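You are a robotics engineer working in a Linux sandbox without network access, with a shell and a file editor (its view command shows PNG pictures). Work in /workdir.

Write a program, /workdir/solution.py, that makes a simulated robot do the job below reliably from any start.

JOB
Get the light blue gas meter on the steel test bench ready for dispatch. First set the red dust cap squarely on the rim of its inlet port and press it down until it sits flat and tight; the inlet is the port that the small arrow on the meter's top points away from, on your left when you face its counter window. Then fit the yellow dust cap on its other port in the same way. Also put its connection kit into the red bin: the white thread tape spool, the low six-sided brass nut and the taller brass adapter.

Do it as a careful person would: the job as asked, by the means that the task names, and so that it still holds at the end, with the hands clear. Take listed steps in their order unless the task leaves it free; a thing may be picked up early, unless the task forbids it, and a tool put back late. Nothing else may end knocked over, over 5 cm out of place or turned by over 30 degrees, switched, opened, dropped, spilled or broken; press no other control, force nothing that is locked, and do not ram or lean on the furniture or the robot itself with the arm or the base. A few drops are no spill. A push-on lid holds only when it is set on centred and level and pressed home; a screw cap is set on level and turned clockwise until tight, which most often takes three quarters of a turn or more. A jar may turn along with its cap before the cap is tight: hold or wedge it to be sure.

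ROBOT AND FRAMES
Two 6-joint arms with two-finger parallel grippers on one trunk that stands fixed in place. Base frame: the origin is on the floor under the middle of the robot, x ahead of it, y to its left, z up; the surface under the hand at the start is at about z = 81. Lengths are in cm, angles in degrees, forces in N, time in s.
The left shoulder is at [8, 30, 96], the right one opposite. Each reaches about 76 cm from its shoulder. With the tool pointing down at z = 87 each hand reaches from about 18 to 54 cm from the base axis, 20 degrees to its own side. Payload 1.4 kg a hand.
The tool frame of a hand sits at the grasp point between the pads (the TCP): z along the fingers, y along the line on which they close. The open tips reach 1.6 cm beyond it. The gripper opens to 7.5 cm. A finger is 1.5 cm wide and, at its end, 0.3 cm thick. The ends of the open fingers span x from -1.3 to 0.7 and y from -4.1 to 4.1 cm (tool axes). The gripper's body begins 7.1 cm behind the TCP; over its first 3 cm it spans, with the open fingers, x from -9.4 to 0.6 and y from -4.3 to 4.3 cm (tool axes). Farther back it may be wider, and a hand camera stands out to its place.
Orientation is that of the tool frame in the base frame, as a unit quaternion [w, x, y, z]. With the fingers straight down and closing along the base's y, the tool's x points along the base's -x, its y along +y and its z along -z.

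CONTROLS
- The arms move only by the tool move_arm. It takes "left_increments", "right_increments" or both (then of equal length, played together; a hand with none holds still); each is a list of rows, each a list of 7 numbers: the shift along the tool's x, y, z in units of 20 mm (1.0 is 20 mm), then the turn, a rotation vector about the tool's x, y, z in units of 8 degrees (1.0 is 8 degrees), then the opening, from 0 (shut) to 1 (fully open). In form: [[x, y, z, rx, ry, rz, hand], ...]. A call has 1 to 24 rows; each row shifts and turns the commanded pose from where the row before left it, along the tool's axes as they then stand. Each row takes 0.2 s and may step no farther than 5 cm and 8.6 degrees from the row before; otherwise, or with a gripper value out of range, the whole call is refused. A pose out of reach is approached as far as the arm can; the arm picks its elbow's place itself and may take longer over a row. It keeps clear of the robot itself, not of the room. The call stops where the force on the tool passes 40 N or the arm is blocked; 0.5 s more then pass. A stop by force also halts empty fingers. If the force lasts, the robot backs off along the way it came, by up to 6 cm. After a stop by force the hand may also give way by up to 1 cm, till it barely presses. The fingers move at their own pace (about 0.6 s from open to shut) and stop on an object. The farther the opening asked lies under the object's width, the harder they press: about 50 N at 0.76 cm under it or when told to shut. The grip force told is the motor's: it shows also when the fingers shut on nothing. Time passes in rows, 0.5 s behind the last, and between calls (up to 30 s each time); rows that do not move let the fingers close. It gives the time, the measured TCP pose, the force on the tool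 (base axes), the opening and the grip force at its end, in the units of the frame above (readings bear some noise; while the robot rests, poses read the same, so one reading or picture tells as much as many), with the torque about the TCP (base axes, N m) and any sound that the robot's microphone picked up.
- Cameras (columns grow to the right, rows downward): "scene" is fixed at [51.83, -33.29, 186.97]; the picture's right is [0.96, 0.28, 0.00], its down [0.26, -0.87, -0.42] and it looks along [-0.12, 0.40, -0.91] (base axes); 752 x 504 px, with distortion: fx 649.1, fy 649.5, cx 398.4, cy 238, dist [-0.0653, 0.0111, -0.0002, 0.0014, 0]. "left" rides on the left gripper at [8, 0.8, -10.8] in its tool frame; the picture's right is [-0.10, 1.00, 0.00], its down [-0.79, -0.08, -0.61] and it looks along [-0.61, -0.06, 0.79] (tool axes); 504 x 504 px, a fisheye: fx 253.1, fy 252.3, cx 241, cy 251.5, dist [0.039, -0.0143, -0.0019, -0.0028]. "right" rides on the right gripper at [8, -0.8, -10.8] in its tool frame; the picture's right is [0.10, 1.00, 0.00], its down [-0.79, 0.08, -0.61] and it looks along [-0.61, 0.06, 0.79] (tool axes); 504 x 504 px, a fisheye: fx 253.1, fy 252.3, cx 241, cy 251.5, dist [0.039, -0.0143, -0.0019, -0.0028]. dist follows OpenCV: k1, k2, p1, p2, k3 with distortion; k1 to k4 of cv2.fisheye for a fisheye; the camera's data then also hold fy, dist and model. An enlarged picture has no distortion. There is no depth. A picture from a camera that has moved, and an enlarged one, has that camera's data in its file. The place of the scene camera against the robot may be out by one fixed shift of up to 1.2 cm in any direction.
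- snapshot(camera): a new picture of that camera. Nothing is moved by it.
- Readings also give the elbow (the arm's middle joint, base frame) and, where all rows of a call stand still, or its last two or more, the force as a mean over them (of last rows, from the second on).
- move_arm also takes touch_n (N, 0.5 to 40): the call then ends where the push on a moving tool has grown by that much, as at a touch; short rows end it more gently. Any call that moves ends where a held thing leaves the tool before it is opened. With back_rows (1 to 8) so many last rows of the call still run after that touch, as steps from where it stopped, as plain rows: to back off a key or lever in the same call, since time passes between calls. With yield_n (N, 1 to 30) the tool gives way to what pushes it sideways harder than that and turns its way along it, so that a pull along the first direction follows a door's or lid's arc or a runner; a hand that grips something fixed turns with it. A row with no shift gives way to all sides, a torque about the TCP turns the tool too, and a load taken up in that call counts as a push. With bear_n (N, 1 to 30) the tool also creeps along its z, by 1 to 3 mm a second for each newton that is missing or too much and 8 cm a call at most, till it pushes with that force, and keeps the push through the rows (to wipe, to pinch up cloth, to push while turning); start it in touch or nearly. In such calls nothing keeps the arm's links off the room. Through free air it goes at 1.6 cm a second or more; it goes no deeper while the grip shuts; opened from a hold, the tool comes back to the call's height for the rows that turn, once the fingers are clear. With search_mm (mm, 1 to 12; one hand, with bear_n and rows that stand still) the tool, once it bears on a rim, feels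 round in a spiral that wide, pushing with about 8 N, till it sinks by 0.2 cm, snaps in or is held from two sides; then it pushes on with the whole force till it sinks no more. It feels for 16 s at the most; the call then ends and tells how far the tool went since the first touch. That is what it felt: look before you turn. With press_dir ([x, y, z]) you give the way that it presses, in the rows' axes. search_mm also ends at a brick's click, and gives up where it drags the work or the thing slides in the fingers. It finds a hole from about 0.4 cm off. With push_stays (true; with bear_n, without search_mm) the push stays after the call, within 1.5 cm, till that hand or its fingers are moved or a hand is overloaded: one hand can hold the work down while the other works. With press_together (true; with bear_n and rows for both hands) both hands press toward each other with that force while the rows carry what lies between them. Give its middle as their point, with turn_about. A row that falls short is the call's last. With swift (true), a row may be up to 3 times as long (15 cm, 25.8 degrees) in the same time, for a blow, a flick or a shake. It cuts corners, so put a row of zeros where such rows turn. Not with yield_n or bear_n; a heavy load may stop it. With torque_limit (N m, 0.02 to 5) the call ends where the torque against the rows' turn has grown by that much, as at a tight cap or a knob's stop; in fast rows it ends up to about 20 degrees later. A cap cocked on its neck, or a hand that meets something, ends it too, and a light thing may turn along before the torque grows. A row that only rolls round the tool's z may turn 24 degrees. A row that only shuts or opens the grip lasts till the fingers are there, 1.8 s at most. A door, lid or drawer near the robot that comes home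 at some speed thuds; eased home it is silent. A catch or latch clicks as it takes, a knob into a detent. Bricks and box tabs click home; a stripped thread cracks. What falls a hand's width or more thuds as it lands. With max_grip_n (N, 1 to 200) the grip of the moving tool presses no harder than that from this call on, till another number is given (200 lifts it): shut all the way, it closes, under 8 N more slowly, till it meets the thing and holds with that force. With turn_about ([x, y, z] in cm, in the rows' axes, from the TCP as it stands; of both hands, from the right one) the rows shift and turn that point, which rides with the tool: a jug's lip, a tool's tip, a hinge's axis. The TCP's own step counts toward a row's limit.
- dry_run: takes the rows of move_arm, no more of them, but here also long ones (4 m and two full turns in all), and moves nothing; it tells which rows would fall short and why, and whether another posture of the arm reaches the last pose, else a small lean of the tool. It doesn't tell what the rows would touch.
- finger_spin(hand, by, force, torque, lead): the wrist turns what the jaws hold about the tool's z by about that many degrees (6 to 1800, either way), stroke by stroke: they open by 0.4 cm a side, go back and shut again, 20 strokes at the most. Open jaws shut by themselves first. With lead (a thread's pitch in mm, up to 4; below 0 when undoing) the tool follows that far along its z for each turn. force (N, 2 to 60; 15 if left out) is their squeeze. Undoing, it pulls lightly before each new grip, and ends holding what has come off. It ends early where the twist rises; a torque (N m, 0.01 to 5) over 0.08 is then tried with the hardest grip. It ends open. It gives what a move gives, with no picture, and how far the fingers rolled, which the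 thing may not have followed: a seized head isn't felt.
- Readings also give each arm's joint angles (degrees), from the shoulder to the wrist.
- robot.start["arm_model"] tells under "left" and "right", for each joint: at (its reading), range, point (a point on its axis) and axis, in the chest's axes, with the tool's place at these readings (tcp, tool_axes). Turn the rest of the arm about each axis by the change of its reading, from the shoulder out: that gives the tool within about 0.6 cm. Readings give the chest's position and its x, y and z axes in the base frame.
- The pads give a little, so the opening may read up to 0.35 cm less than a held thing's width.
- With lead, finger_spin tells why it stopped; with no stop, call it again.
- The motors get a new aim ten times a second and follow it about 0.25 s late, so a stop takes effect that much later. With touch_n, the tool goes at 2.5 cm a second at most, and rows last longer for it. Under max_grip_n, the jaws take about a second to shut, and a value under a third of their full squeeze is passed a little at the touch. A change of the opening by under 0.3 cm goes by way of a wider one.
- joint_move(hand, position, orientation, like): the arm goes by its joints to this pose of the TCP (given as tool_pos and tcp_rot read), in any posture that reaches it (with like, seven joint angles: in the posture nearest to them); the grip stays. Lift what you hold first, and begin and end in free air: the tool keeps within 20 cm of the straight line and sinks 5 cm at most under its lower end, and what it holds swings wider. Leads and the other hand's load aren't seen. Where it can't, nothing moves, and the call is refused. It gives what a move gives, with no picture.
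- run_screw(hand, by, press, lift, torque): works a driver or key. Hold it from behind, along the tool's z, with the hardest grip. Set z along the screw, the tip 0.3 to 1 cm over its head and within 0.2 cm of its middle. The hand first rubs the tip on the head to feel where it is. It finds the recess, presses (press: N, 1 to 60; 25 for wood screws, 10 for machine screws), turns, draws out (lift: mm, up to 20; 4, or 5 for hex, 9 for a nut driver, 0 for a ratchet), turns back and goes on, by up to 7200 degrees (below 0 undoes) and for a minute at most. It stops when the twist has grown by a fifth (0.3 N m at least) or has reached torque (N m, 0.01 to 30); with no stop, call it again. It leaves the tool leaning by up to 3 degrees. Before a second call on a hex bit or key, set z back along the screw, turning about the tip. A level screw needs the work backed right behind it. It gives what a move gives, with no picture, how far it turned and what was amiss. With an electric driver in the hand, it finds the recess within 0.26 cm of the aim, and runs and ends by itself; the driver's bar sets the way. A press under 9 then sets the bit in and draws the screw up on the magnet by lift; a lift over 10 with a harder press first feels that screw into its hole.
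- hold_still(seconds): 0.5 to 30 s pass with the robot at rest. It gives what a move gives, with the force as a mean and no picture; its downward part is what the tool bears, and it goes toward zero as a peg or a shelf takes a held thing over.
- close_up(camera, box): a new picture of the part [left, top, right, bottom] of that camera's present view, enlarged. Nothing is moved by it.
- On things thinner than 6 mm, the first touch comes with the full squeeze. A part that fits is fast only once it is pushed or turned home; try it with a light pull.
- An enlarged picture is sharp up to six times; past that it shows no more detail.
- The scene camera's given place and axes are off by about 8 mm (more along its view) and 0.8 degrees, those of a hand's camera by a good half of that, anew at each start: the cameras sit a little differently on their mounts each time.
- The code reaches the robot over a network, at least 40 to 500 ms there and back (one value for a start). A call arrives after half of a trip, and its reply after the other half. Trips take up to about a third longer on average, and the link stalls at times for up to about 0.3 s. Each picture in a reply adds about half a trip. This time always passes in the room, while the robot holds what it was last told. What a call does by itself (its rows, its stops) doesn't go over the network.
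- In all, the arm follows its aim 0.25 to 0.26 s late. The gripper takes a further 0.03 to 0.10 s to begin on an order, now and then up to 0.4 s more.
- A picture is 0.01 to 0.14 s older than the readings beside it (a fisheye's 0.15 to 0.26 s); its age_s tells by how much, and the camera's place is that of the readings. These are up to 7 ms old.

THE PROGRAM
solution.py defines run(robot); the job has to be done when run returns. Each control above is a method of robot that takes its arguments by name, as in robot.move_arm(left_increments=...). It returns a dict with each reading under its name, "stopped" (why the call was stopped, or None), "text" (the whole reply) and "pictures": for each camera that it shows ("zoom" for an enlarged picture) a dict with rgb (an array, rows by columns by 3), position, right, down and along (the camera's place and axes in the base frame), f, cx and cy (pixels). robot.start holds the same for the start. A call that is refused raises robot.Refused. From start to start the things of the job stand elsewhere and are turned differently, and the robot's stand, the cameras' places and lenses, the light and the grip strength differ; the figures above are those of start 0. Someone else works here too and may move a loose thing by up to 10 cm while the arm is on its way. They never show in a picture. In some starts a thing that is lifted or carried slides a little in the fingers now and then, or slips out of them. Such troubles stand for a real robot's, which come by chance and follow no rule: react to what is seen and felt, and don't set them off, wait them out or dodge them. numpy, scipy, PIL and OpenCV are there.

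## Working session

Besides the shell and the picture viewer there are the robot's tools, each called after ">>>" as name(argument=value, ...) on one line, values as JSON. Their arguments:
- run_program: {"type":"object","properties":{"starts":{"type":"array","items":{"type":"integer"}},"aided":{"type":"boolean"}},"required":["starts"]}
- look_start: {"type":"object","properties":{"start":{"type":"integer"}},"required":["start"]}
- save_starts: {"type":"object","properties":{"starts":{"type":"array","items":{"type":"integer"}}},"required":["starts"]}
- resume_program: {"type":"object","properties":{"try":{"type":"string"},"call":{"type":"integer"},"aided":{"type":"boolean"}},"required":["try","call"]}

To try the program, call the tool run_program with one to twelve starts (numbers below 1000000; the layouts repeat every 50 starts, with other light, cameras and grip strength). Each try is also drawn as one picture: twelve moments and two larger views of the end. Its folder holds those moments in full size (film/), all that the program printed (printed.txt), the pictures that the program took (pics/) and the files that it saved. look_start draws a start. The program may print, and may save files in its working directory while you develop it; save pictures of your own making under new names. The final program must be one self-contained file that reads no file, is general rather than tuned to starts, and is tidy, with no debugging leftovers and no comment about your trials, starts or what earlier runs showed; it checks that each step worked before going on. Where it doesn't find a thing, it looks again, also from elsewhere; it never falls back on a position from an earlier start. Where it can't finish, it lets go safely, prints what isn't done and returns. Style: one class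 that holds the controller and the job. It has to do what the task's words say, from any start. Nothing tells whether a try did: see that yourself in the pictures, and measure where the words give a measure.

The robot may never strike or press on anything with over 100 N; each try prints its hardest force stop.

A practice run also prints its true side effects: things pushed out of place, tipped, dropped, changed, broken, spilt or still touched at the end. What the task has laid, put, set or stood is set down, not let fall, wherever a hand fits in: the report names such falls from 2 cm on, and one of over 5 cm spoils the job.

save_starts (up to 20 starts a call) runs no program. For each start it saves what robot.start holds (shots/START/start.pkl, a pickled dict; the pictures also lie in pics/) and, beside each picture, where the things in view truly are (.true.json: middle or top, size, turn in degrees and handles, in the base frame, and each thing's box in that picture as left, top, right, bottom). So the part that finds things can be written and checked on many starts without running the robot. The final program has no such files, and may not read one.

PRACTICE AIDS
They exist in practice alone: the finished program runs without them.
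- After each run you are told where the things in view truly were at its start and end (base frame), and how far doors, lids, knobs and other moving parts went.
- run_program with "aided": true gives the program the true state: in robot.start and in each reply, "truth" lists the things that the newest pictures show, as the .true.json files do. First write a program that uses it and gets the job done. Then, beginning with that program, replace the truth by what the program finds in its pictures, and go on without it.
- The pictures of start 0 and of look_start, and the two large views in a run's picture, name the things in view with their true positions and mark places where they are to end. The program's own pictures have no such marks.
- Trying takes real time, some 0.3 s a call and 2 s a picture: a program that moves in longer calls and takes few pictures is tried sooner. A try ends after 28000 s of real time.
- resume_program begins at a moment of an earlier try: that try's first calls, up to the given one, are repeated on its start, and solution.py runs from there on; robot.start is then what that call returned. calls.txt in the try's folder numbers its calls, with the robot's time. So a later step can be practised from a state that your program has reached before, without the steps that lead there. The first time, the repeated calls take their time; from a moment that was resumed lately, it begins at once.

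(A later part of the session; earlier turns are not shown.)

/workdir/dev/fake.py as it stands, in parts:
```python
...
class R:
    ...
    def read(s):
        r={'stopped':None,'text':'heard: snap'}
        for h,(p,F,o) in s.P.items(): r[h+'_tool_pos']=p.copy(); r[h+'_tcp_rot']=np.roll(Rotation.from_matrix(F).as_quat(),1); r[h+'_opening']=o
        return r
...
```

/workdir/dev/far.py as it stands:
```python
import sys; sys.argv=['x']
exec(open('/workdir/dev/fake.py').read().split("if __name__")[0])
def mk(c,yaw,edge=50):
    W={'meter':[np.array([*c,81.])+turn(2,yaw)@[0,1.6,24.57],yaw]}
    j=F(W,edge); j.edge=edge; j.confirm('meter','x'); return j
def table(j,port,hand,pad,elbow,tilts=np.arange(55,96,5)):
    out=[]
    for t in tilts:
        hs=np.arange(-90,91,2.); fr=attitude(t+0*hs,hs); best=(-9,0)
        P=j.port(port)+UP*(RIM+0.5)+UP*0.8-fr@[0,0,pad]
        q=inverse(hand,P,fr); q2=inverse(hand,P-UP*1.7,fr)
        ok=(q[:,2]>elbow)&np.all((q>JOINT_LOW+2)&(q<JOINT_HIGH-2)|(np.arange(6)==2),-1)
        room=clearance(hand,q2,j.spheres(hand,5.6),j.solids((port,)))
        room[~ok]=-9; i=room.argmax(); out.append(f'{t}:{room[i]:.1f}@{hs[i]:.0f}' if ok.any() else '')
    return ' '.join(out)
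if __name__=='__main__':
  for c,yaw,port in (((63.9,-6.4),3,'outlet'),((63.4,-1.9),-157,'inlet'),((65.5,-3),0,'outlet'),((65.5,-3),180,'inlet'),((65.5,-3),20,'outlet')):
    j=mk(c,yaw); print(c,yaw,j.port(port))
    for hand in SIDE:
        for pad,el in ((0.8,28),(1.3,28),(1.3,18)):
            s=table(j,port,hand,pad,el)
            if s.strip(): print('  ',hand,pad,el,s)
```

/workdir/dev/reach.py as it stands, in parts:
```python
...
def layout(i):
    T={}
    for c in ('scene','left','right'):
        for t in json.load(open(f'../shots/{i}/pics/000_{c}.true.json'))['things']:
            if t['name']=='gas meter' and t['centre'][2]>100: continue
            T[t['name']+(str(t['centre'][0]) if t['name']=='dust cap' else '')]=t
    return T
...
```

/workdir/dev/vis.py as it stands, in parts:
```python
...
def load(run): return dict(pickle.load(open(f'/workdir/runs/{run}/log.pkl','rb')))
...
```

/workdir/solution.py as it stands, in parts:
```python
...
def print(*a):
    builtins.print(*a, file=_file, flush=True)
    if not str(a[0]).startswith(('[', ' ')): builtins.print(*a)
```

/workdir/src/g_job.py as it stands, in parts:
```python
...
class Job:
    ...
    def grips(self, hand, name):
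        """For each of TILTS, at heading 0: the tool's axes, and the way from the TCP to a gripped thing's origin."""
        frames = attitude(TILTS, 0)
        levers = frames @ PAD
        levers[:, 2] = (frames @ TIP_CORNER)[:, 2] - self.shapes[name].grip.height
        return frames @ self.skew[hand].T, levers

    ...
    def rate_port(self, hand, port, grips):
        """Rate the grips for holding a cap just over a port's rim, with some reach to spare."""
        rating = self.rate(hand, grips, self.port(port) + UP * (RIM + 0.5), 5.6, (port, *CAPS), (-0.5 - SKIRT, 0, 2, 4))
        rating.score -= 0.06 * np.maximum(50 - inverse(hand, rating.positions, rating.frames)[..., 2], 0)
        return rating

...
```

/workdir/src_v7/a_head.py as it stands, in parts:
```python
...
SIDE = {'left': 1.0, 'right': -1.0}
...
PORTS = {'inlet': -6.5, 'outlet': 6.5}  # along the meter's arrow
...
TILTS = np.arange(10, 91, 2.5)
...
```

```bash
cd /workdir; python dev/audit.py 034; grep -n -B14 -A14 -m1 "did not arrive" runs/034_start127/log.txt | cut -c1-200; echo ......;  grep -n -B22 -A6 -m1 "slipped" runs/034_start127/log.txt | cut -c1-200
```

```text
127 caps {'in': (np.float64(108.6), 0, 88)} snaps 1 seat looks [2] press [1] (['r'], ['53']) surveys 9 ['meter [-2.9 -5.6  0. ] calls 42-44', 'meter [2.9 4.5 0. ] calls None-55'] {'thud, thud'}
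77 caps {'in': (np.float64(108.5), 0, 64), 'out': (np.float64(108.5), 0, 132)} snaps 2 seat looks [1, 3] press [1, 1] (['r', 'l'], ['54', '90']) surveys 1 [] 
39-[41 58] travel r at [ 56.   -8.3 117.1] tilt 62 hd 23 op 7.52
40-[42 58]   fit#23 meter hand [ 64.   -4.9 105.2] y4 ln [1. 0.] sup 0.79 t0.96 err [ 0.2 -0.1 -0.4] ty3 tt0
41-[42 58]      skew [-0.2 -0.1  0.4] -> [ 63.98  -4.81 105.18]
42-[42 58]      arrow 0.34
43-[42 58] == locate red cap
44-[43 62] travel r at [ 47.6 -22.4 101.7] tilt 26 hd 9 op 7.52
45-[44 62]   fit#24 yellow cap hand [ 55.5 -26.9  81.2] y-0 ln [-0.  0.] sup 0.88 t1.00 err [-0.5  0.1  0.2] ty-90 tt0
46-[44 62]      skew [-0.1 -0.1  0.4] -> [ 55.51 -26.97  81.23]
47-[45 62]   fit#25 red cap hand [ 57.4 -21.   81.1] y0 ln [-0. -0.] sup 0.88 t1.00 err [-0.6 -0.   0.1] ty-90 tt0
48-[45 62]      skew [ 0.2 -0.3  0.4] -> [ 57.53 -21.11  81.18]
49-[46 62] edge 50.48071210960386
50-[46 62] == fetch_cap right red cap right
51-[46 62] == pick right red cap
52-[46 62]   best red cap score 1.15 [ 57.04 -21.61  82.87] [0. 0. 1.]
53:red cap: the arm did not arrive
54-[47 68] == get_clear left
55-[47 68] == get_clear right
56-[48 70] fingers r at [ 59.1 -21.   94.7] tilt 62 hd 47 op 7.5
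57-[49 72]   creep 1 r at [ 57.2 -22.1  94.8] tilt 51 hd 45 op 7.5 miss [-1.93 -1.08 -5.92] lead [-0.7 -3.6 -2.3 -5.6 -5.7  1.7]
58-[49 72] == fit_cap red cap inlet
59-[49 72] == locate meter right
60-red cap: the arm did not arrive
61-[51 79] == get_clear left
62-[51 79] == get_clear right
63-[52 80] fingers r at [ 56.9  -6.7 111.6] tilt 53 hd 21 op 7.5
64-[53 82]   creep 1 r at [ 51.9  -8.8 118.4] tilt 54 hd 21 op 7.5 miss [ 0.   -0.11  0.79] lead [ 0.4 -2.3  4.7 -2.3  0.6  0.1]
65-[53 82] == fit_cap red cap inlet
66-[53 82] == locate meter right
67-[54 85] travel r at [ 55.2  -7.5 117.5] tilt 62 hd 23 op 7.5
......
309-[221 479]      skew [ 2.8 -1.7 -0. ] -> [69.36 27.   82.66]
310-[221 479] == stow adapter
311-[221 479] == locate bin left
312-[222 482] travel l at [58.1 26.4 98.1] tilt 32 hd -4 op 4.66
313-[223 482]   fit#71 bin hand [67.5 25.4 81.1] y179 ln [-0.  2.] sup 0.66 t0.99 err [-0.2 -0.3  0.1] ty-180 tt0
314-[223 482]      lip 0.50
315-[223 482] == locate adapter
316-[224 485] travel l at [54.1 45.4 95. ] tilt 26 hd 18 op 4.66
317-[225 485]   fit#72 adapter hand [58.5 46.9 81.1] y14 ln [-0. -1.] sup 0.85 t1.00 err [-0.3 -0.3  0.1] ty-164 tt0
318-[225 485]      skew [ 3.2 -2.  -0. ] -> [58.62 46.78 81.15]
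319-[225 485] == pick left adapter
320-[225 485]   best adapter score 1.99 [58.02 46.62 85.47] [0. 0. 1.]
321-[226 492] travel l at [57.6 46.6 90.9] tilt 41 hd 15 op 4.81
322-[227 492]   fit#73 adapter hand [58.6 47.  80.9] y14 ln [-0. -1.] sup 0.80 t1.00 err [-0.2 -0.2 -0.1] ty-164 tt0
323-[227 492]      skew [ 3.2 -2.2 -0.4] -> [58.67 46.97 80.94]
324-[227 492]   best adapter score 1.99 [58.08 46.81 85.26] [0. 0. 1.]
325-[229 496]   creep 2 l at [58.  46.8 88.2] tilt 43 hd 15 op 4.81 miss [-0.03 -0.05 -0.04] lead [-0.2  1.3 -0.2 -0.9 -0.8 -0.1]
326-[233 500]   creep 4 l at [58.1 46.8 85.2] tilt 43 hd 15 op 4.81 miss [ 0.04 -0.04 -0.01] lead [ 0.2 -0.1 -0.5 -0.8 -0.4  0.2]
327-[234 501] fingers l at [58.2 46.7 85.3] tilt 43 hd 15 op 2.11
328-[235 503]   creep 1 l at [57.8 46.6 90.2] tilt 41 hd 15 op 2.11 miss [-0.32 -0.14 -1.04] lead [ 0.1 -0.9 -0.9 -0.8 -0.4  0.2]
329-[235 503] == locate bin left
330-      heard: thud, thud
331:adapter: the adapter slipped out of the fingers
332-[236 506] == get_clear left
333-[237 508] fingers l at [ 61.5  37.2 100.4] tilt 45 hd 7 op 1.51
334-[238 510]   creep 1 l at [ 60.  37. 106.] tilt 45 hd 8 op 1.51 miss [ 0.26  0.08 -0.38] lead [ 0.3 -0.4 -1.   0.3 -0.2  0.1]
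335-[238 510] == get_clear right
336-[238 510] == stow adapter
337-[238 510] == locate bin left/workdir/dev/audit.py:19: SyntaxWarning: invalid escape sequence '\d'
  seats=[len(re.findall('fit#\d+ port',s.split('== press')[0]))-1 for s in txt.split('== seat')[1:]]
/workdir/dev/audit.py:20: SyntaxWarning: invalid escape sequence '\]'
  press=[len(re.findall('\] travel',s.split('==')[0])) for s in txt.split('== press')[1:]]
```

View /workdir/runs/034_start127/film.png

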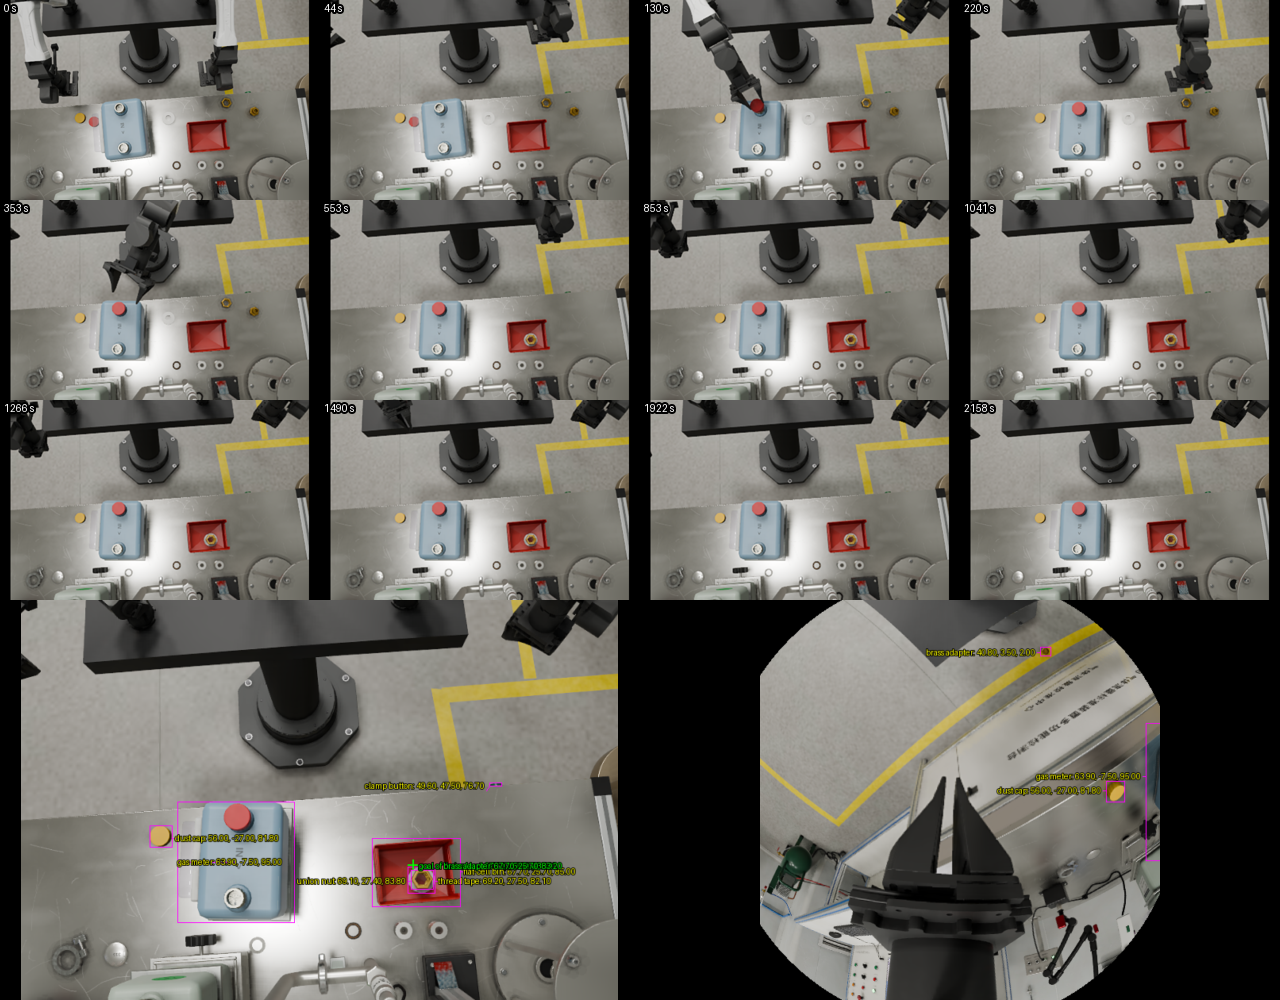

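```bash
cd /workdir; sed -i "s/re.findall('fit#\\\\d+ port'/re.findall(r'fit#\\\\d+ port'/; s/re.findall('\\\\] travel'/re.findall(r'\\\\] travel'/" dev/audit.py; ls runs | wc -l; grep -l "slipped\|thud" runs/*/log.txt runs/*/printed.txt 2>/dev/null | sed 's/.log.txt//;s/.printed.txt//' | sort -u; grep -h "slipped" runs/*/printed.txt | sort | uniq -c; for r in 016 017 018 019 020 021 022 029 030 032 033 034; do python dev/audit.py $r 2>/dev/null | grep -o "^[0-9]* \|surveys.*" | paste - - | grep "calls" | sed "s/^/$r /"; done; ls -d runs/0{16,17,18,19,20,21,22,29,30,31,32,33,34}_* | wc -l
```

```text
111
runs/025_start57
runs/028_start1
runs/028_start3
runs/028_start8
runs/034_start127
      5 adapter: the adapter slipped out of the fingers
      2 nut: the nut slipped out of the fingers
      3 red cap: the red cap slipped out of the fingers
      3 tape: the tape slipped out of the fingers
      2 yellow cap: the yellow cap slipped out of the fingers
017 3 	surveys 1 ['meter [ 4.2 -5.   0. ] calls 41-45'] 
018 10 	surveys 16 ['l bin [ 0.1 -0.3  0. ] calls 357-370'] 
018 15 	surveys 17 ['meter [-0.2  0.2  0. ] calls 45-47', 'meter [0.2 0.2 0. ] calls 47-58'] 
018 3 	surveys 16 ['meter [ 1.7 -5.   0. ] calls 44-48'] 
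022 16 	surveys 1 ['l bin [-0.7  3.6  0. ] calls 240-263'] 
022 17 	surveys 1 ['meter [ 1.6 -6.5  0. ] calls 30-33'] 
029 104 	surveys 1 ['l bin [-1.1  9.2  0. ] calls 129-131'] 
029 114 	surveys 1 ['l bin [-2.2  2.1  0. ] calls 154-156'] 
033 20 	surveys 1 ['l bin [2. 0. 0.] calls 200-212'] 
034 127 	surveys 9 ['meter [-2.9 -5.6  0. ] calls 42-44', 'meter [2.9 4.5 0. ] calls None-55'] {'thud, thud'}
68
```

```bash
cd /workdir; sed -n 40,60p runs/034_start127/calls.txt | cut -c1-200; sed -n 233,240p runs/034_start127/calls.txt | cut -c1-250; ls runs/034_start127; ls -la --time-style=full-iso runs/034_start77 runs/034_start127 runs/033_start*/film.png | cut -c30-
```

```text
40 54.8 s move_arm
41 57.6 s move_arm
42 57.7 s close_up
43 62.3 s move_arm
44 62.4 s close_up
45 63.2 s close_up
46 64.0 s snapshot
47 68.3 s move_arm
48 70.0 s move_arm
49 72.0 s move_arm
50 77.8 s move_arm
51 78.6 s move_arm
52 80.0 s move_arm
53 82.4 s move_arm
54 84.7 s move_arm
55 84.8 s close_up
56 90.7 s move_arm
57 90.9 s close_up
58 91.6 s close_up
59 101.5 s move_arm
60 101.6 s close_up
233 499.5 s move_arm
234 501.1 s move_arm
235 503.1 s move_arm
236 506.1 s move_arm
237 507.8 s move_arm
238 510.0 s move_arm
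239 512.1 s move_arm
240 512.2 s close_up
calls.txt
film
film.png
log.pkl
log.txt
pics
printed.txt
servo.pkl
solution.py
288 1970-01-01 00:00:00.000000000 +0000 runs/033_start127/film.png
495 1970-01-01 00:00:00.000000000 +0000 runs/033_start20/film.png
185 1970-01-01 00:00:00.000000000 +0000 runs/033_start27/film.png
850 1970-01-01 00:00:00.000000000 +0000 runs/033_start77/film.png



  4096 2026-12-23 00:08:23.440938288 +0000 .
  4096 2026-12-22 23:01:56.248792559 +0000 ..
 12957 1970-01-01 00:00:00.000000000 +0000 calls.txt
  4096 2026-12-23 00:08:23.388938286 +0000 film
284896 1970-01-01 00:00:00.000000000 +0000 film.png
034329 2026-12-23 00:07:11.836935671 +0000 log.pkl
115309 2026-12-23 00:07:11.792226551 +0000 log.txt
 24576 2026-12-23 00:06:57.235927019 +0000 pics
   589 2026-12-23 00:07:11.792226551 +0000 printed.txt
219415 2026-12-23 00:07:11.840935671 +0000 servo.pkl
 88824 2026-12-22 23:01:54.089441035 +0000 solution.py



 4096 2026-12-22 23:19:41.632831498 +0000 .
 4096 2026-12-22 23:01:56.248792559 +0000 ..
 4638 1970-01-01 00:00:00.000000000 +0000 calls.txt
 4096 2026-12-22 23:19:41.600831497 +0000 film
61911 1970-01-01 00:00:00.000000000 +0000 film.png
60457 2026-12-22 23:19:01.820830043 +0000 log.pkl
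23062 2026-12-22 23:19:01.812830042 +0000 log.txt
 4096 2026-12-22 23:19:00.884240313 +0000 pics
   47 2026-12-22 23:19:01.812830042 +0000 printed.txt
05404 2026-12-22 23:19:01.827280957 +0000 servo.pkl
88824 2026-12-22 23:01:56.255540095 +0000 solution.py
```

```bash
cd /workdir; cat dev/reach.py | head -20; ls shots | tr '\n' ' '; python - <<'E'
import glob,json,re,sys
sys.path.insert(0,'dev')
import os; os.chdir('dev')
from reach import layout
for i in range(20):
    try:
        T=layout(i); m=T['gas meter']; caps=sorted([t for k,t in T.items() if 'dust' in k],key=lambda t:-t['centre'][0]); print(i,m['centre'][:2],m['yaw'],'edge',caps[0]['centre'][0]-8, caps[0]['centre'][1], 'bin',T['flat-cell bin']['centre'][:2],T['flat-cell bin']['yaw'])
    except Exception as e: print(i,e)
E
ls runs/031_start21
```

```text
from base import *
import json
def layout(i):
    T={}
    for c in ('scene','left','right'):
        for t in json.load(open(f'../shots/{i}/pics/000_{c}.true.json'))['things']:
            if t['name']=='gas meter' and t['centre'][2]>100: continue
            T[t['name']+(str(t['centre'][0]) if t['name']=='dust cap' else '')]=t
    return T
def clear(P,c,yaw,other):
    q=rot('z',-yaw)@(P-c)
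    def box(q,lo,hi): return np.linalg.norm(np.maximum(0,np.maximum(np.array(lo)-q,q-np.array(hi))))
    d=min(box(q,[-10,-7,-30],[10,7,-3.5]),box(q,[-7,-11,-14],[7,-7,-6]),box(q,[-10.7,-7.7,-18],[10.7,7.7,-16]))
    o=P-other; d=min(d,np.hypot(max(0,np.hypot(*o[:2])-2.2),max(0,o[2]-0.4)))
    return d
if __name__=='__main__':
  for i in range(20):
    T=layout(i); m=T['gas meter']; yaw=m['yaw']; c=np.array(m['centre'])+rot('z',yaw)@[0,1.6,14]
    for sgn in (-1,1):
        p=c+rot('z',yaw)@[6.5*sgn,0,0]; o=2*c-p
0 1 10 11 12 13 14 15 16 17 18 19 2 3 4 5 50 51 52 53 54 55 56 57 58 59 6 60 61 62 63 64 65 66 67 68 69 7 8 9 0 [52.0, -7.0] 16.0 edge 40.0 -26.0 bin [59.0, 16.0] 0.0
1 [58.1, -2.9] 76.0 edge 45.0 -26.0 bin [64.0, 27.2] 0.0
2 [62.2, 0.3] -179.0 edge 45.0 -26.0 bin [64.0, 23.3] 0.0
3 [51.7, -2.4] 160.0 edge 40.0 -21.0 bin [61.9, 25.0] 0.0
4 [59.5, -13.7] -62.0 edge 50.0 -31.0 bin [66.6, 14.6] 174.0
5 [58.5, -11.1] -90.0 edge 45.0 -26.0 bin [61.7, 13.4] -9.0
6 [59.1, -4.3] 157.0 edge 45.0 -26.0 bin [63.0, 30.3] -179.0
7 [58.5, -10.5] -90.0 edge 45.0 -26.0 bin [63.4, 10.7] 3.0
8 [49.5, -13.4] 92.0 edge 40.0 -31.0 bin [59.0, 9.7] 0.0
9 [53.6, 2.7] -106.0 edge 45.0 -26.0 bin [63.1, 29.6] 180.0
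10 [63.7, -10.3] -92.0 edge 45.0 -26.0 bin [62.4, 18.6] -179.0
11 [59.2, -12.5] -71.0 edge 45.0 -31.0 bin [64.0, 11.5] 0.0
12 [51.7, -6.9] -136.0 edge 40.0 -26.0 bin [61.9, 20.0] 0.0
13 [56.4, 1.6] 167.0 edge 45.0 -21.0 bin [61.2, 25.0] 0.0
14 [52.3, -8.0] 47.0 edge 40.0 -26.0 bin [57.4, 16.5] -170.0
15 [51.8, 0.8] -158.0 edge 40.0 -26.0 bin [59.0, 23.5] 0.0
16 [49.4, -10.6] -12.0 edge 40.0 -26.0 bin [59.0, 16.4] 0.0
17 [55.5, -4.7] 52.0 edge 45.0 -26.0 bin [60.2, 20.0] 0.0
18 [57.0, -17.6] 180.0 edge 45.0 -31.0 bin [64.0, 7.1] -3.0
19 [56.7, -2.2] 44.0 edge 45.0 -21.0 bin [64.0, 31.2] 0.0
calls.txt
film
film.png
pics
printed.txt
solution.py
```

```bash
cd /workdir; sed -n '/== fetch_cap left yellow/,/== locate meter left/p' runs/034_start77/log.txt | cut -c1-190 | head -40; echo; sed -n '/== seat left/,/== stow/p' runs/034_start77/log.txt | cut -c1-190 | grep -v skew
```

```text
[90 175] == fetch_cap left yellow cap right
[90 175] == locate yellow cap left
[91 181] travel r at [ 23.3 -47.2  98.8] tilt 0 hd -46 op 0.81
[94 195] travel l at [ 44.4 -18.8  99.1] tilt 47 hd -39 op 7.51
[95 195]   fit#26 yellow cap hand [ 56.1 -26.1  81.4] y-0 ln [-1.  0.] sup 0.84 t1.00 err [0.1 0.9 0.4] ty-90 tt0
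[95 195]      skew [ 1.3  0.7 -1.3] -> [ 55.93 -26.33  81.36]
[95 195] == pick left yellow cap
[95 195]   best yellow cap score 0.22 [ 55.36 -25.77  82.21] [0. 0. 1.]
[96 200] travel l at [ 55.6 -26.3  91.1] tilt 76 hd -44 op 6.9
[97 200]   fit#27 yellow cap hand [ 56.4 -27.1  81.1] y0 ln [ 0. -0.] sup 0.91 t1.00 err [ 0.4 -0.1  0.1] ty-90 tt0
[97 200]      skew [ 1.5  0.5 -0.9] -> [ 56.41 -27.09  81.1 ]
[97 200]   best yellow cap score 0.20 [ 55.8  -26.58  81.95] [0. 0. 1.]
[98 204] travel l at [ 54.  -24.9  88.2] tilt 74 hd -40 op 6.9
[99 204]   fit#28 yellow cap hand [ 56.1 -27.2  81.2] y0 ln [-0. -1.] sup 0.87 t1.00 err [ 0.1 -0.2  0.2] ty-90 tt0
[99 204]      skew [ 1.5  0.  -0.7] -> [ 56.19 -27.24  81.19]
[99 204]   best yellow cap score 0.22 [ 55.63 -26.68  82.04] [0. 0. 1.]
[100 206] travel l at [ 53.8 -25.1  88.4] tilt 74 hd -45 op 6.9
[101 206]   fit#29 yellow cap hand [ 56.4 -27.   81.2] y0 ln [-0. -0.] sup 0.89 t1.00 err [0.4 0.  0.2] ty-90 tt0
[101 206]      skew [ 1.5 -0.3 -0.5] -> [ 56.48 -27.    81.19]
[101 206]   best yellow cap score 0.20 [ 55.87 -26.49  82.04] [0. 0. 1.]
[102 210]   creep 1 l at [ 55.8 -26.6  85.4] tilt 90 hd -40 op 6.9 miss [-0.04 -0.1   0.33] lead [ 0.3  0.8 -0.9  0.   0.8 -0.1]
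[105 214]   creep 3 l at [ 55.8 -26.6  82. ] tilt 90 hd -40 op 6.9 miss [-0.03 -0.08 -0.01] lead [ 0.2  0.2  0.7 -0.2  0.7  0.1]
[106 216] fingers l at [ 55.9 -26.5  82.1] tilt 90 hd -40 op 4.15
[107 219]   creep 1 l at [ 55.8 -26.3  87.7] tilt 90 hd -40 op 4.15 miss [-0.1   0.17 -0.4 ] lead [ 0.3 -0.8 -0.7  1.2  0.8  0.2]
[107 219] == seat left outlet
[107 219] == locate meter left

[107 219] == seat left outlet
[107 219] == locate meter left
[109 227] travel l at [ 56.4  -0.6 118.5] tilt 70 hd -31 op 4.15
[110 227]   fit#30 meter hand [ 64.8  -4.8 105. ] y4 ln [0. 1.] sup 0.78 t0.96 err [ 1.   0.  -0.5] ty3 tt0
[110 227]      arrow 0.48
[111 227]   fit#31 yellow cap hand [ 56.9  -0.7 117.2] y-29 ln [-10. -17.] sup 0.80 t0.98 err [0.4 0.5 0.6] ty-80 tt20
[111 227]   grip [0.96 0.06 0.77] [-1.    0.01 -0.  ]
[111 227]   best outlet score -0.04 [ 70.53  -3.96 109.85] [-0.46  0.39  1.  ]
[112 233] travel l at [ 68.4  -2.4 114.9] tilt 90 hd -41 op 4.15
[113 233]   fit#32 port hand [ 71.9  -5.3 105.2] y4 ln [ 0. -0.] sup 0.42 t1.00 err [ 1.5 -0.8 -0.4] ty3 tt0
[113 233]   fit#33 port hand [ 71.1  -4.6 105.2] y4 ln [ 0. -1.] sup 0.68 t1.00 err [ 0.8 -0.2 -0.4] ty3 tt0
[116 240]   creep 3 l at [ 68.9  -2.8 114.2] tilt 90 hd -43 op 4.15 miss [-0.01 -0.04  0.13] lead [-0.1 -1.2  0.6  0.2  0.1  0.1]
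[117 240]   fit#34 yellow cap hand [ 69.6  -3.3 113.2] y-40 ln [-0.  0.] sup 0.82 t0.97 err [ 0.8 -0.1 -0.3] ty-90 tt1
[117 240]   grip [0.95 0.06 0.8 ] [-1.    0.01 -0.  ]
[118 240]   fit#35 port hand [ 71.1  -4.7 105.3] y4 ln [1. 0.] sup 0.63 t1.00 err [ 0.8 -0.2 -0.3] ty3 tt0
[118 240]   fit#36 port hand [ 71.1  -4.7 105.3] y4 ln [1. 0.] sup 0.62 t1.00 err [ 0.8 -0.2 -0.3] ty3 tt0
[123 251]   creep 5 l at [ 69.9  -3.5 110. ] tilt 97 hd -42 op 4.15 miss [ 0.04  0.08 -0.11] lead [-0.1 -0.2  0.4 -0.1  0.4  0.2]
[125 253]   creep 2 l at [ 69.8  -3.6 109.4] tilt 98 hd -42 op 4.15 miss [-0.03  0.02  0.42] lead [-0.3  0.3  0.9  0.6  0.2 -0. ]
[127 256]   creep 2 l at [ 70.5  -4.2 109.3] tilt 98 hd -43 op 4.15 miss [-0.08  0.05  0.48] lead [-0.2  0.4  0.9  0.5  1.  -0.4]
[129 259]   creep 2 l at [ 70.6  -4.2 109.1] tilt 90 hd -43 op 4.15 miss [0.   0.09 0.2 ] lead [-0.1 -0.2  1.4 -0.1  1.3 -0.2]
[131 262]   creep 2 l at [ 70.5  -4.2 108.4] tilt 90 hd -43 op 4.15 miss [-0.06  0.    0.09] lead [-0.1 -1.   1.2  0.8  1.4 -0.3]
[132 262]   fit#37 yellow cap hand [ 72.3  -4.  107.8] y-41 ln [24. 28.] sup 0.00 t0.00 err [1.9 0.6 0.1] ty-90 tt1
[132 262]   grip [0.95 0.06 0.8 ] [-1.    0.01 -0.  ]
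[132 262] seated yellow cap off [ 0.06 -0.01 -1.2 ] axis [-0.01  0.    1.  ]
[134 266] fingers l at [ 70.5  -4.3 108.5] tilt 90 hd -43 op 5.55
[135 268]   creep 1 l at [ 69.7  -3.2 111.8] tilt 88 hd -43 op 5.55 miss [ 0.33  0.07 -1.66] lead [-0.1 -2.   0.7 -0.1  0.5  0. ]
[135 268] == press left yellow cap outlet
[135 268]   best yellow cap score 0.21 [ 69.98  -3.66 109.79] [-0.22  0.2   1.  ]
[136 269] travel l at [ 69.4  -3.2 112.2] tilt 89 hd -45 op 0.74
[137 269]   fit#38 yellow cap hand [ 71.2  -4.7 107.5] y0 ln [-0. -0.] sup 0.59 t0.82 err [ 0.9 -0.1 -0.3] ty-90 tt0
[137 269]   fit#39 yellow cap hand [ 71.2  -4.7 107.5] y0 ln [-0. -0.] sup 0.58 t0.82 err [ 0.9 -0.1 -0.3] ty-90 tt0
[137 269]      in sight 0.74
[137 269]   fit#40 nut hand [ 72.6  -5.8 108.1] y4 ln [1. 1.] sup 0.40 t0.74 err [ 18.5 -41.7  27.1] ty-14 tt0
[137 269]   fit#41 nut hand [ 72.6  -5.8 108.1] y4 ln [1. 1.] sup 0.39 t0.74 err [ 18.5 -41.7  27.1] ty-14 tt0
[137 269]   fit#42 adapter hand [ 72.   -5.1 107.2] y1 ln [ 3. -2.] sup 0.23 t0.60 err [ 13.2 -52.3  26.2] ty-164 tt0
[137 269]   best yellow cap score 0.29 [ 70.04  -3.57 109.73] [-0.22  0.2   1.  ]
[139 276]   creep 2 l at [ 70.1  -3.6 110.1] tilt 90 hd -45 op 0.74 miss [ 0.04 -0.02 -0.01] lead [ 0.2  0.9  0.7 -0.3  0.6  0.2]
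[141 278]   creep 2 l at [ 70.   -3.6 109.8] tilt 91 hd -45 op 0.74 miss [ 0.01 -0.01  0.41] lead [ 0.1 -0.4  1.2  1.  -0.4  0.1]
      heard: snap
[143 286]   creep 1 l at [ 69.5  -2.9 112.8] tilt 90 hd -44 op 0.74 miss [ 0.39 -0.16 -1.04] lead [-0.2 -1.6  0.9  0.1 -0.4  0.1]
[143 286] == locate meter left
[144 290] travel l at [ 56.6  -0.6 118.5] tilt 70 hd -31 op 0.74
[145 290]   fit#43 meter hand [ 64.9  -5.2 104.7] y4 ln [-0.  1.] sup 0.78 t0.91 err [ 1.1 -0.4 -0.8] ty3 tt0
[145 290]      arrow 0.54
[145 290] == stow tape
```

```bash
cd /workdir
cat > dev/map.py <<'E'
exec(open('/workdir/dev/far.py').read().split("if __name__")[0])
def sc(c,yaw,edge=50):
    j=mk(c,yaw,edge); out=[]
    for port in PORTS:
        w={h:(j.rate_port(h,port,j.grips(h,'red cap')).score.max(1)-0.04*np.maximum(TILTS-68,0)) for h in SIDE}
        h=max(w,key=lambda h:w[h].max()); out.append((w[h].max(),h[0],TILTS[w[h].argmax()]))
    return min(out)
if __name__=='__main__':
  yaws=range(0,360,30)
  for y in (-14,-5,4):
    print('y',y,' '.join(f'{a:>9d}' for a in yaws))
    for x in (58,60,62,64,66,68):
        print(x,'  ',' '.join('%5.1f%s%2.0f '%sc((x,y),a) if sc((x,y),a)[0]>-9 else '    --   ' for a in yaws),flush=True)
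E
time python dev/map.py; cat src/d_models.py
python - <<'E'
import pickle,numpy as np
np.set_printoptions(suppress=True,precision=1)
for e in pickle.load(open('/workdir/runs/034_start127/servo.pkl','rb')):
    if 41<=e[0]<=56: print(e[0],e[1],'force',e[6],'lead',e[4][-1]-e[5])
E
```

```text
def shape(parts, colour, spacing, half, height, period=0, support=0.45, tint=0.3, grip=None):
    """A thing's model. It looks the same when turned by period; 0 stands for round.

    To count as seen, it needs this share of its outline on edges of a picture (support) and this much of its
    colour along them (tint). Rotation and shift lead from its resting frame to its parts.
    """
    return SimpleNamespace(parts=parts, colour=colour, spacing=spacing, half=half, height=height, period=period,
                           support=support, tint=tint, grip=grip, rotation=np.eye(3), shift=np.zeros(3))


def upside_down(model, grip):
    return SimpleNamespace(**vars(model) | dict(grip=grip, rotation=turn(0, 180), shift=UP * model.height))


def on_side(model, radius, period=360):
    """The model lying along x on a side that is a radius from its axis; it is best gripped across that axis."""
    half = max(model.half[0], model.height / 2)
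    return SimpleNamespace(**vars(model) | dict(
        half=(half + 0.3,) * 2, height=2 * radius, period=period, tint=0.65, grip=Grip(2 * half, radius - 1.2, 180),
        rotation=turn(2, 90) @ turn(0, 90), shift=np.array([-model.height / 2, 0, radius])))


def port_part(x, threaded=False):
    """A port from the meter's top to its rim: blue boss and neck, then the steel thread."""
    crests = [ring for z in np.linspace(1.88, 3.35, 7) for ring in ((1.48, z - 0.08), (1.66, z))]
    profile = [(0, 0), (2.39, 0), (2.06, 0.61), (1.7, 0.82), (1.7, 1.67), *(crests if threaded else []),
               (1.61, 3.5), (1.21, 3.5), (1.21, 2.0)]
    return part(polygon(14, 90), np.array(profile) * 0.98, coloured=slice(4), at=(x, 0))


def cap_part(z=0.0, **options):
    profile = [(0, SKIRT), (1.78, SKIRT), (1.78, 0), (2.15, 0), (2.15, 1.43), (2.1, 1.55), (1.98, 1.6), (0, 1.6)]
    return part(polygon(48), np.array(profile) + [0, z], **options)


def bin_part():
    """A tapered tray with rounded corners, whose wall is cut down to a lip at the -y end."""
    side = np.array([(4.6, -7.9), (4.7, -7.9), (5.2, -7.9), (5.54, -7.76), (5.68, -7.4),
                     (5.68, 7.4), (5.54, 7.76), (5.2, 7.9)])
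    corners = np.vstack([side, side[::-1] * [-1, 1]])
    return part(corners, [(0, 0), (0.957, 0), (1, 8), (0.955, 8), (0.912, BIN_FLOOR), (0, BIN_FLOOR)],
                ceiling=np.where(np.abs(corners[:, 0]) < 4.65, 4.45, 8))


def meter_shape(capped):
    """The meter is known by its two ports, with the caps that are on them."""
    parts = [port_part(x) for x in PORTS.values()]
    parts += [cap_part(RIM - SKIRT, coloured=slice(0), at=(PORTS[port], 0)) for port in capped]
    return shape(parts, 'blue', 0.35, (10, 7), 3.5, 360 if len(capped) == 1 else 180, support=0.55, tint=0.6)


SHAPES = {
    'red cap': shape([cap_part()], 'red', 0.2, (2.15, 2.15), 1.6, grip=Grip(4.3, 0.2, 0)),
    'yellow cap': shape([cap_part()], 'yellow', 0.2, (2.15, 2.15), 1.6, grip=Grip(4.3, 0.2, 0)),
    'tape': shape([part(polygon(32), [(1.15, 0), (2.68, 0), (2.68, 0.2), (2.4, 0.2), (2.4, 1.3), (2.68, 1.3),
                                      (2.68, 1.5), (1.15, 1.5), (1.15, 0)])],
                  'white', 0.25, (2.7, 2.7), 1.5, grip=Grip(5.4, 0.2, 0)),
    'nut': shape([part(polygon(6, 30), [(1.6, 0), (2.2, 0), (2.2, 1.7), (2.1, 1.8), (1.6, 1.8), (1.6, 0)])],
                 'yellow', 0.2, (2.2, 2.2), 1.8, 60, grip=Grip(3.9, 0.3, 60)),
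    'adapter': shape([part(polygon(16), [(0, 1.5), (1.3, 1.5), (1.3, 0), (1.48, 0), (1.48, 1.58), (0, 1.58)]),
                      part(polygon(6, 30), [(0, 1.58), (2.0, 1.58), (2.0, 2.33), (1.8, 2.48), (0, 2.48)]),
                      part(polygon(16), [(0, 2.48), (1.03, 2.48), (1.03, 4.0), (0.8, 4.0), (0.8, 2.48)])],
                     'yellow', 0.2, (2.0, 2.0), 4.0, 60, grip=Grip(2.2, 2.7, 0)),
    'bin': shape([bin_part()], 'red', 0.7, (6, 8), 8, 360, support=0.35),
    'meter': meter_shape([]),
    'port': shape([port_part(0, threaded=True)], 'blue', 0.12, (2.4, 2.4), 3.5, support=0.4, tint=0),
}
UPSET_SHAPES = {  # the other ways in which a thing may come to rest
    **{cap: [upside_down(SHAPES[cap], SHAPES[cap].grip), on_side(SHAPES[cap], 2.15)] for cap in CAPS},
    'tape': [on_side(SHAPES['tape'], 2.7, 180)],
    'nut': [on_side(SHAPES['nut'], 1.9, 180)],
    'adapter': [upside_down(SHAPES['adapter'], Grip(3.0, 2.7, 0)), on_side(SHAPES['adapter'], 1.73)],
}
41 right force [-7.9 -4.4 -6.9] lead [-0.   0.4 -0.5 -0.4  0.3  0.1]
43 right force [4.1 2.3 3. ] lead [-0.4 -0.9  0.6  0.2  0.2 -0.1]
47 right force [-4.4 -2.8  9.1] lead [ 0.7  3.6  2.2  3.2  4.9 -1.1]
48 right force [-2.2 -3.   9.9] lead [-0.1  0.5  0.1  0.7 -0.4 -0.1]
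49 right force [-10.1  -2.4  -4.2] lead [-0.7 -3.6 -2.3 -5.6 -5.7  1.7]
51 right force [-1.  -0.1  0.3] lead [ -1.  -10.5   8.2  -6.7  -3.3  -0.9]
52 right force [-1.7  0.3 -0.6] lead [ 0.1  0.6 -0.2 -0.2  0.2  0.2]
53 right force [2.7 0.2 0. ] lead [ 0.4 -2.3  4.7 -2.3  0.6  0.1]
54 right force [5.8 2.4 5.7] lead [-0.  -0.9  1.5 -1.1 -0.  -0.7]
56 right force [3.5 0.4 0.2] lead [-0.2 -0.7  0.4  0.  -0.3  0.2]Traceback (most recent call last):
  File "/workdir/dev/map.py", line 1, in <module>
    exec(open('/workdir/dev/far.py').read().split("if __name__")[0])
    ~~~~^^^^^^^^^^^^^^^^^^^^^^^^^^^^^^^^^^^^^^^^^^^^^^^^^^^^^^^^^^^^
  File "<string>", line 2
    exec(open('/workdir/dev/fake.py').read().split("
                                                   ^
SyntaxError: unterminated string literal (detected at line 2)

real	0m0.027s
user	0m0.023s
sys	0m0.004s
```

```bash
cd /workdir; sed -i '1s/.*/exec(open("\/workdir\/dev\/far.py").read().rsplit("if __name__",1)[0])/' dev/map.py; sed -i "s/' '.join('%5.1f%s%2.0f '%sc((x,y),a) if sc((x,y),a)\[0\]>-9 else '    --   ' for a in yaws)/' '.join('%5.1f%s%2.0f '%r if r[0]>-9 else '    --   ' for r in (sc((x,y),a) for a in yaws))/" dev/map.py; time python dev/map.py
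```

```text
y -14         0        30        60        90       120       150       180       210       240       270       300       330
58      1.0r62    1.5r72    2.0r60    2.0r55    2.0l65    2.0r58    1.8r70    0.2r68    1.9r62    2.0r60    2.0r58    2.0r62 
60      0.2r68    1.3l85    1.9r62    2.0r58    2.0l68    2.0r62    1.7r72   -0.6r70    1.3r62    2.0r62    2.0r58    1.8r68 
62     -0.9r70    1.0l90    1.9r68    2.0r60    2.0r55    2.0r65    1.1r82   -1.8r90    0.8l90    2.0r65    2.0r60    1.1r70 
64        --      0.2r88    1.9r70    2.0r62    2.0r58    1.9r70    0.9r90      --     -0.4r80    1.9r68    1.9r68    0.3r78 
66        --     -0.7r90    1.7r72    2.0r68    2.0r68    1.8r72    0.2r90      --     -1.1r82    1.6r72    1.7r72   -0.5r82 
68        --     -2.0r88    1.4r80    1.9r70    1.9r70    1.4r78   -1.3r90      --        --      1.0r78    1.1r78   -1.4r85 
y -5         0        30        60        90       120       150       180       210       240       270       300       330
58      1.3l82    1.9l70    2.0l65    2.0l58    2.0r55    2.0r50    1.7r70    0.9l78    1.9l70    2.0l62    2.0r62    1.9r68 
60      1.1l88    1.7l75    2.0l68    2.0r65    2.0r60    2.0r68    1.4r75    0.2l80    1.8l72    2.0l68    2.0r65    1.3r72 
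62      0.5l90    1.6l78    1.9l70    2.0r58    2.0r62    1.9r70    1.1r85   -0.7l85    1.5l78    1.9l70    1.9r70    0.6r78 
64     -0.8l90    1.4l82    1.7l75    2.0l68    2.0r68    1.7r72    0.7r90   -1.7l88    1.2l82    1.7l72    1.8r72   -0.1r80 
66        --      1.2l88    1.6l78    1.8l72    1.9r70    1.6r78   -0.2r90      --      0.8l90    1.6l78    1.3r82   -1.0r85 
68        --      0.6l90    1.4l82    1.7l75    1.7r75    1.3r82   -1.9r90      --     -0.6l90    1.4l82    0.9r90   -3.8r88 
y 4         0        30        60        90       120       150       180       210       240       270       300       330
58      1.7l72    2.0l62    2.0r55    2.0r58    2.0r62    1.9r70    1.3r78    1.8l70    2.0r58    2.0r62    1.9r70    1.0r75 
60      1.4l78    2.0l55    2.0l60    2.0l65    2.0l52    1.8r72    1.1r88    1.2l72    2.0l65    2.0r65    1.8r72    0.4r80 
62      1.1l85    1.9l70    2.0l65    2.0l68    1.9r70    1.6r78    0.6r90    0.5l78    1.9l70    1.9r70    1.5r78   -0.5r82 
64      0.6l90    1.7l75    2.0l68    2.0r68    1.8r72    1.4r82   -0.4r90   -0.2l82    1.7l72    1.8r72    1.3r82   -1.5r88 
66     -0.3l90    1.5l80    1.8l70    1.9r70    1.6r78    1.2r88      --     -1.2l85    1.3l82    1.6r78    0.9r90      --   
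68     -3.5l90    1.3l85    1.7l75    1.7r75    1.4r82    0.8r90      --        --      0.9l90    1.4r82   -0.4r90      --   
real	0m10.542s
user	0m10.503s
sys	0m0.214s
```

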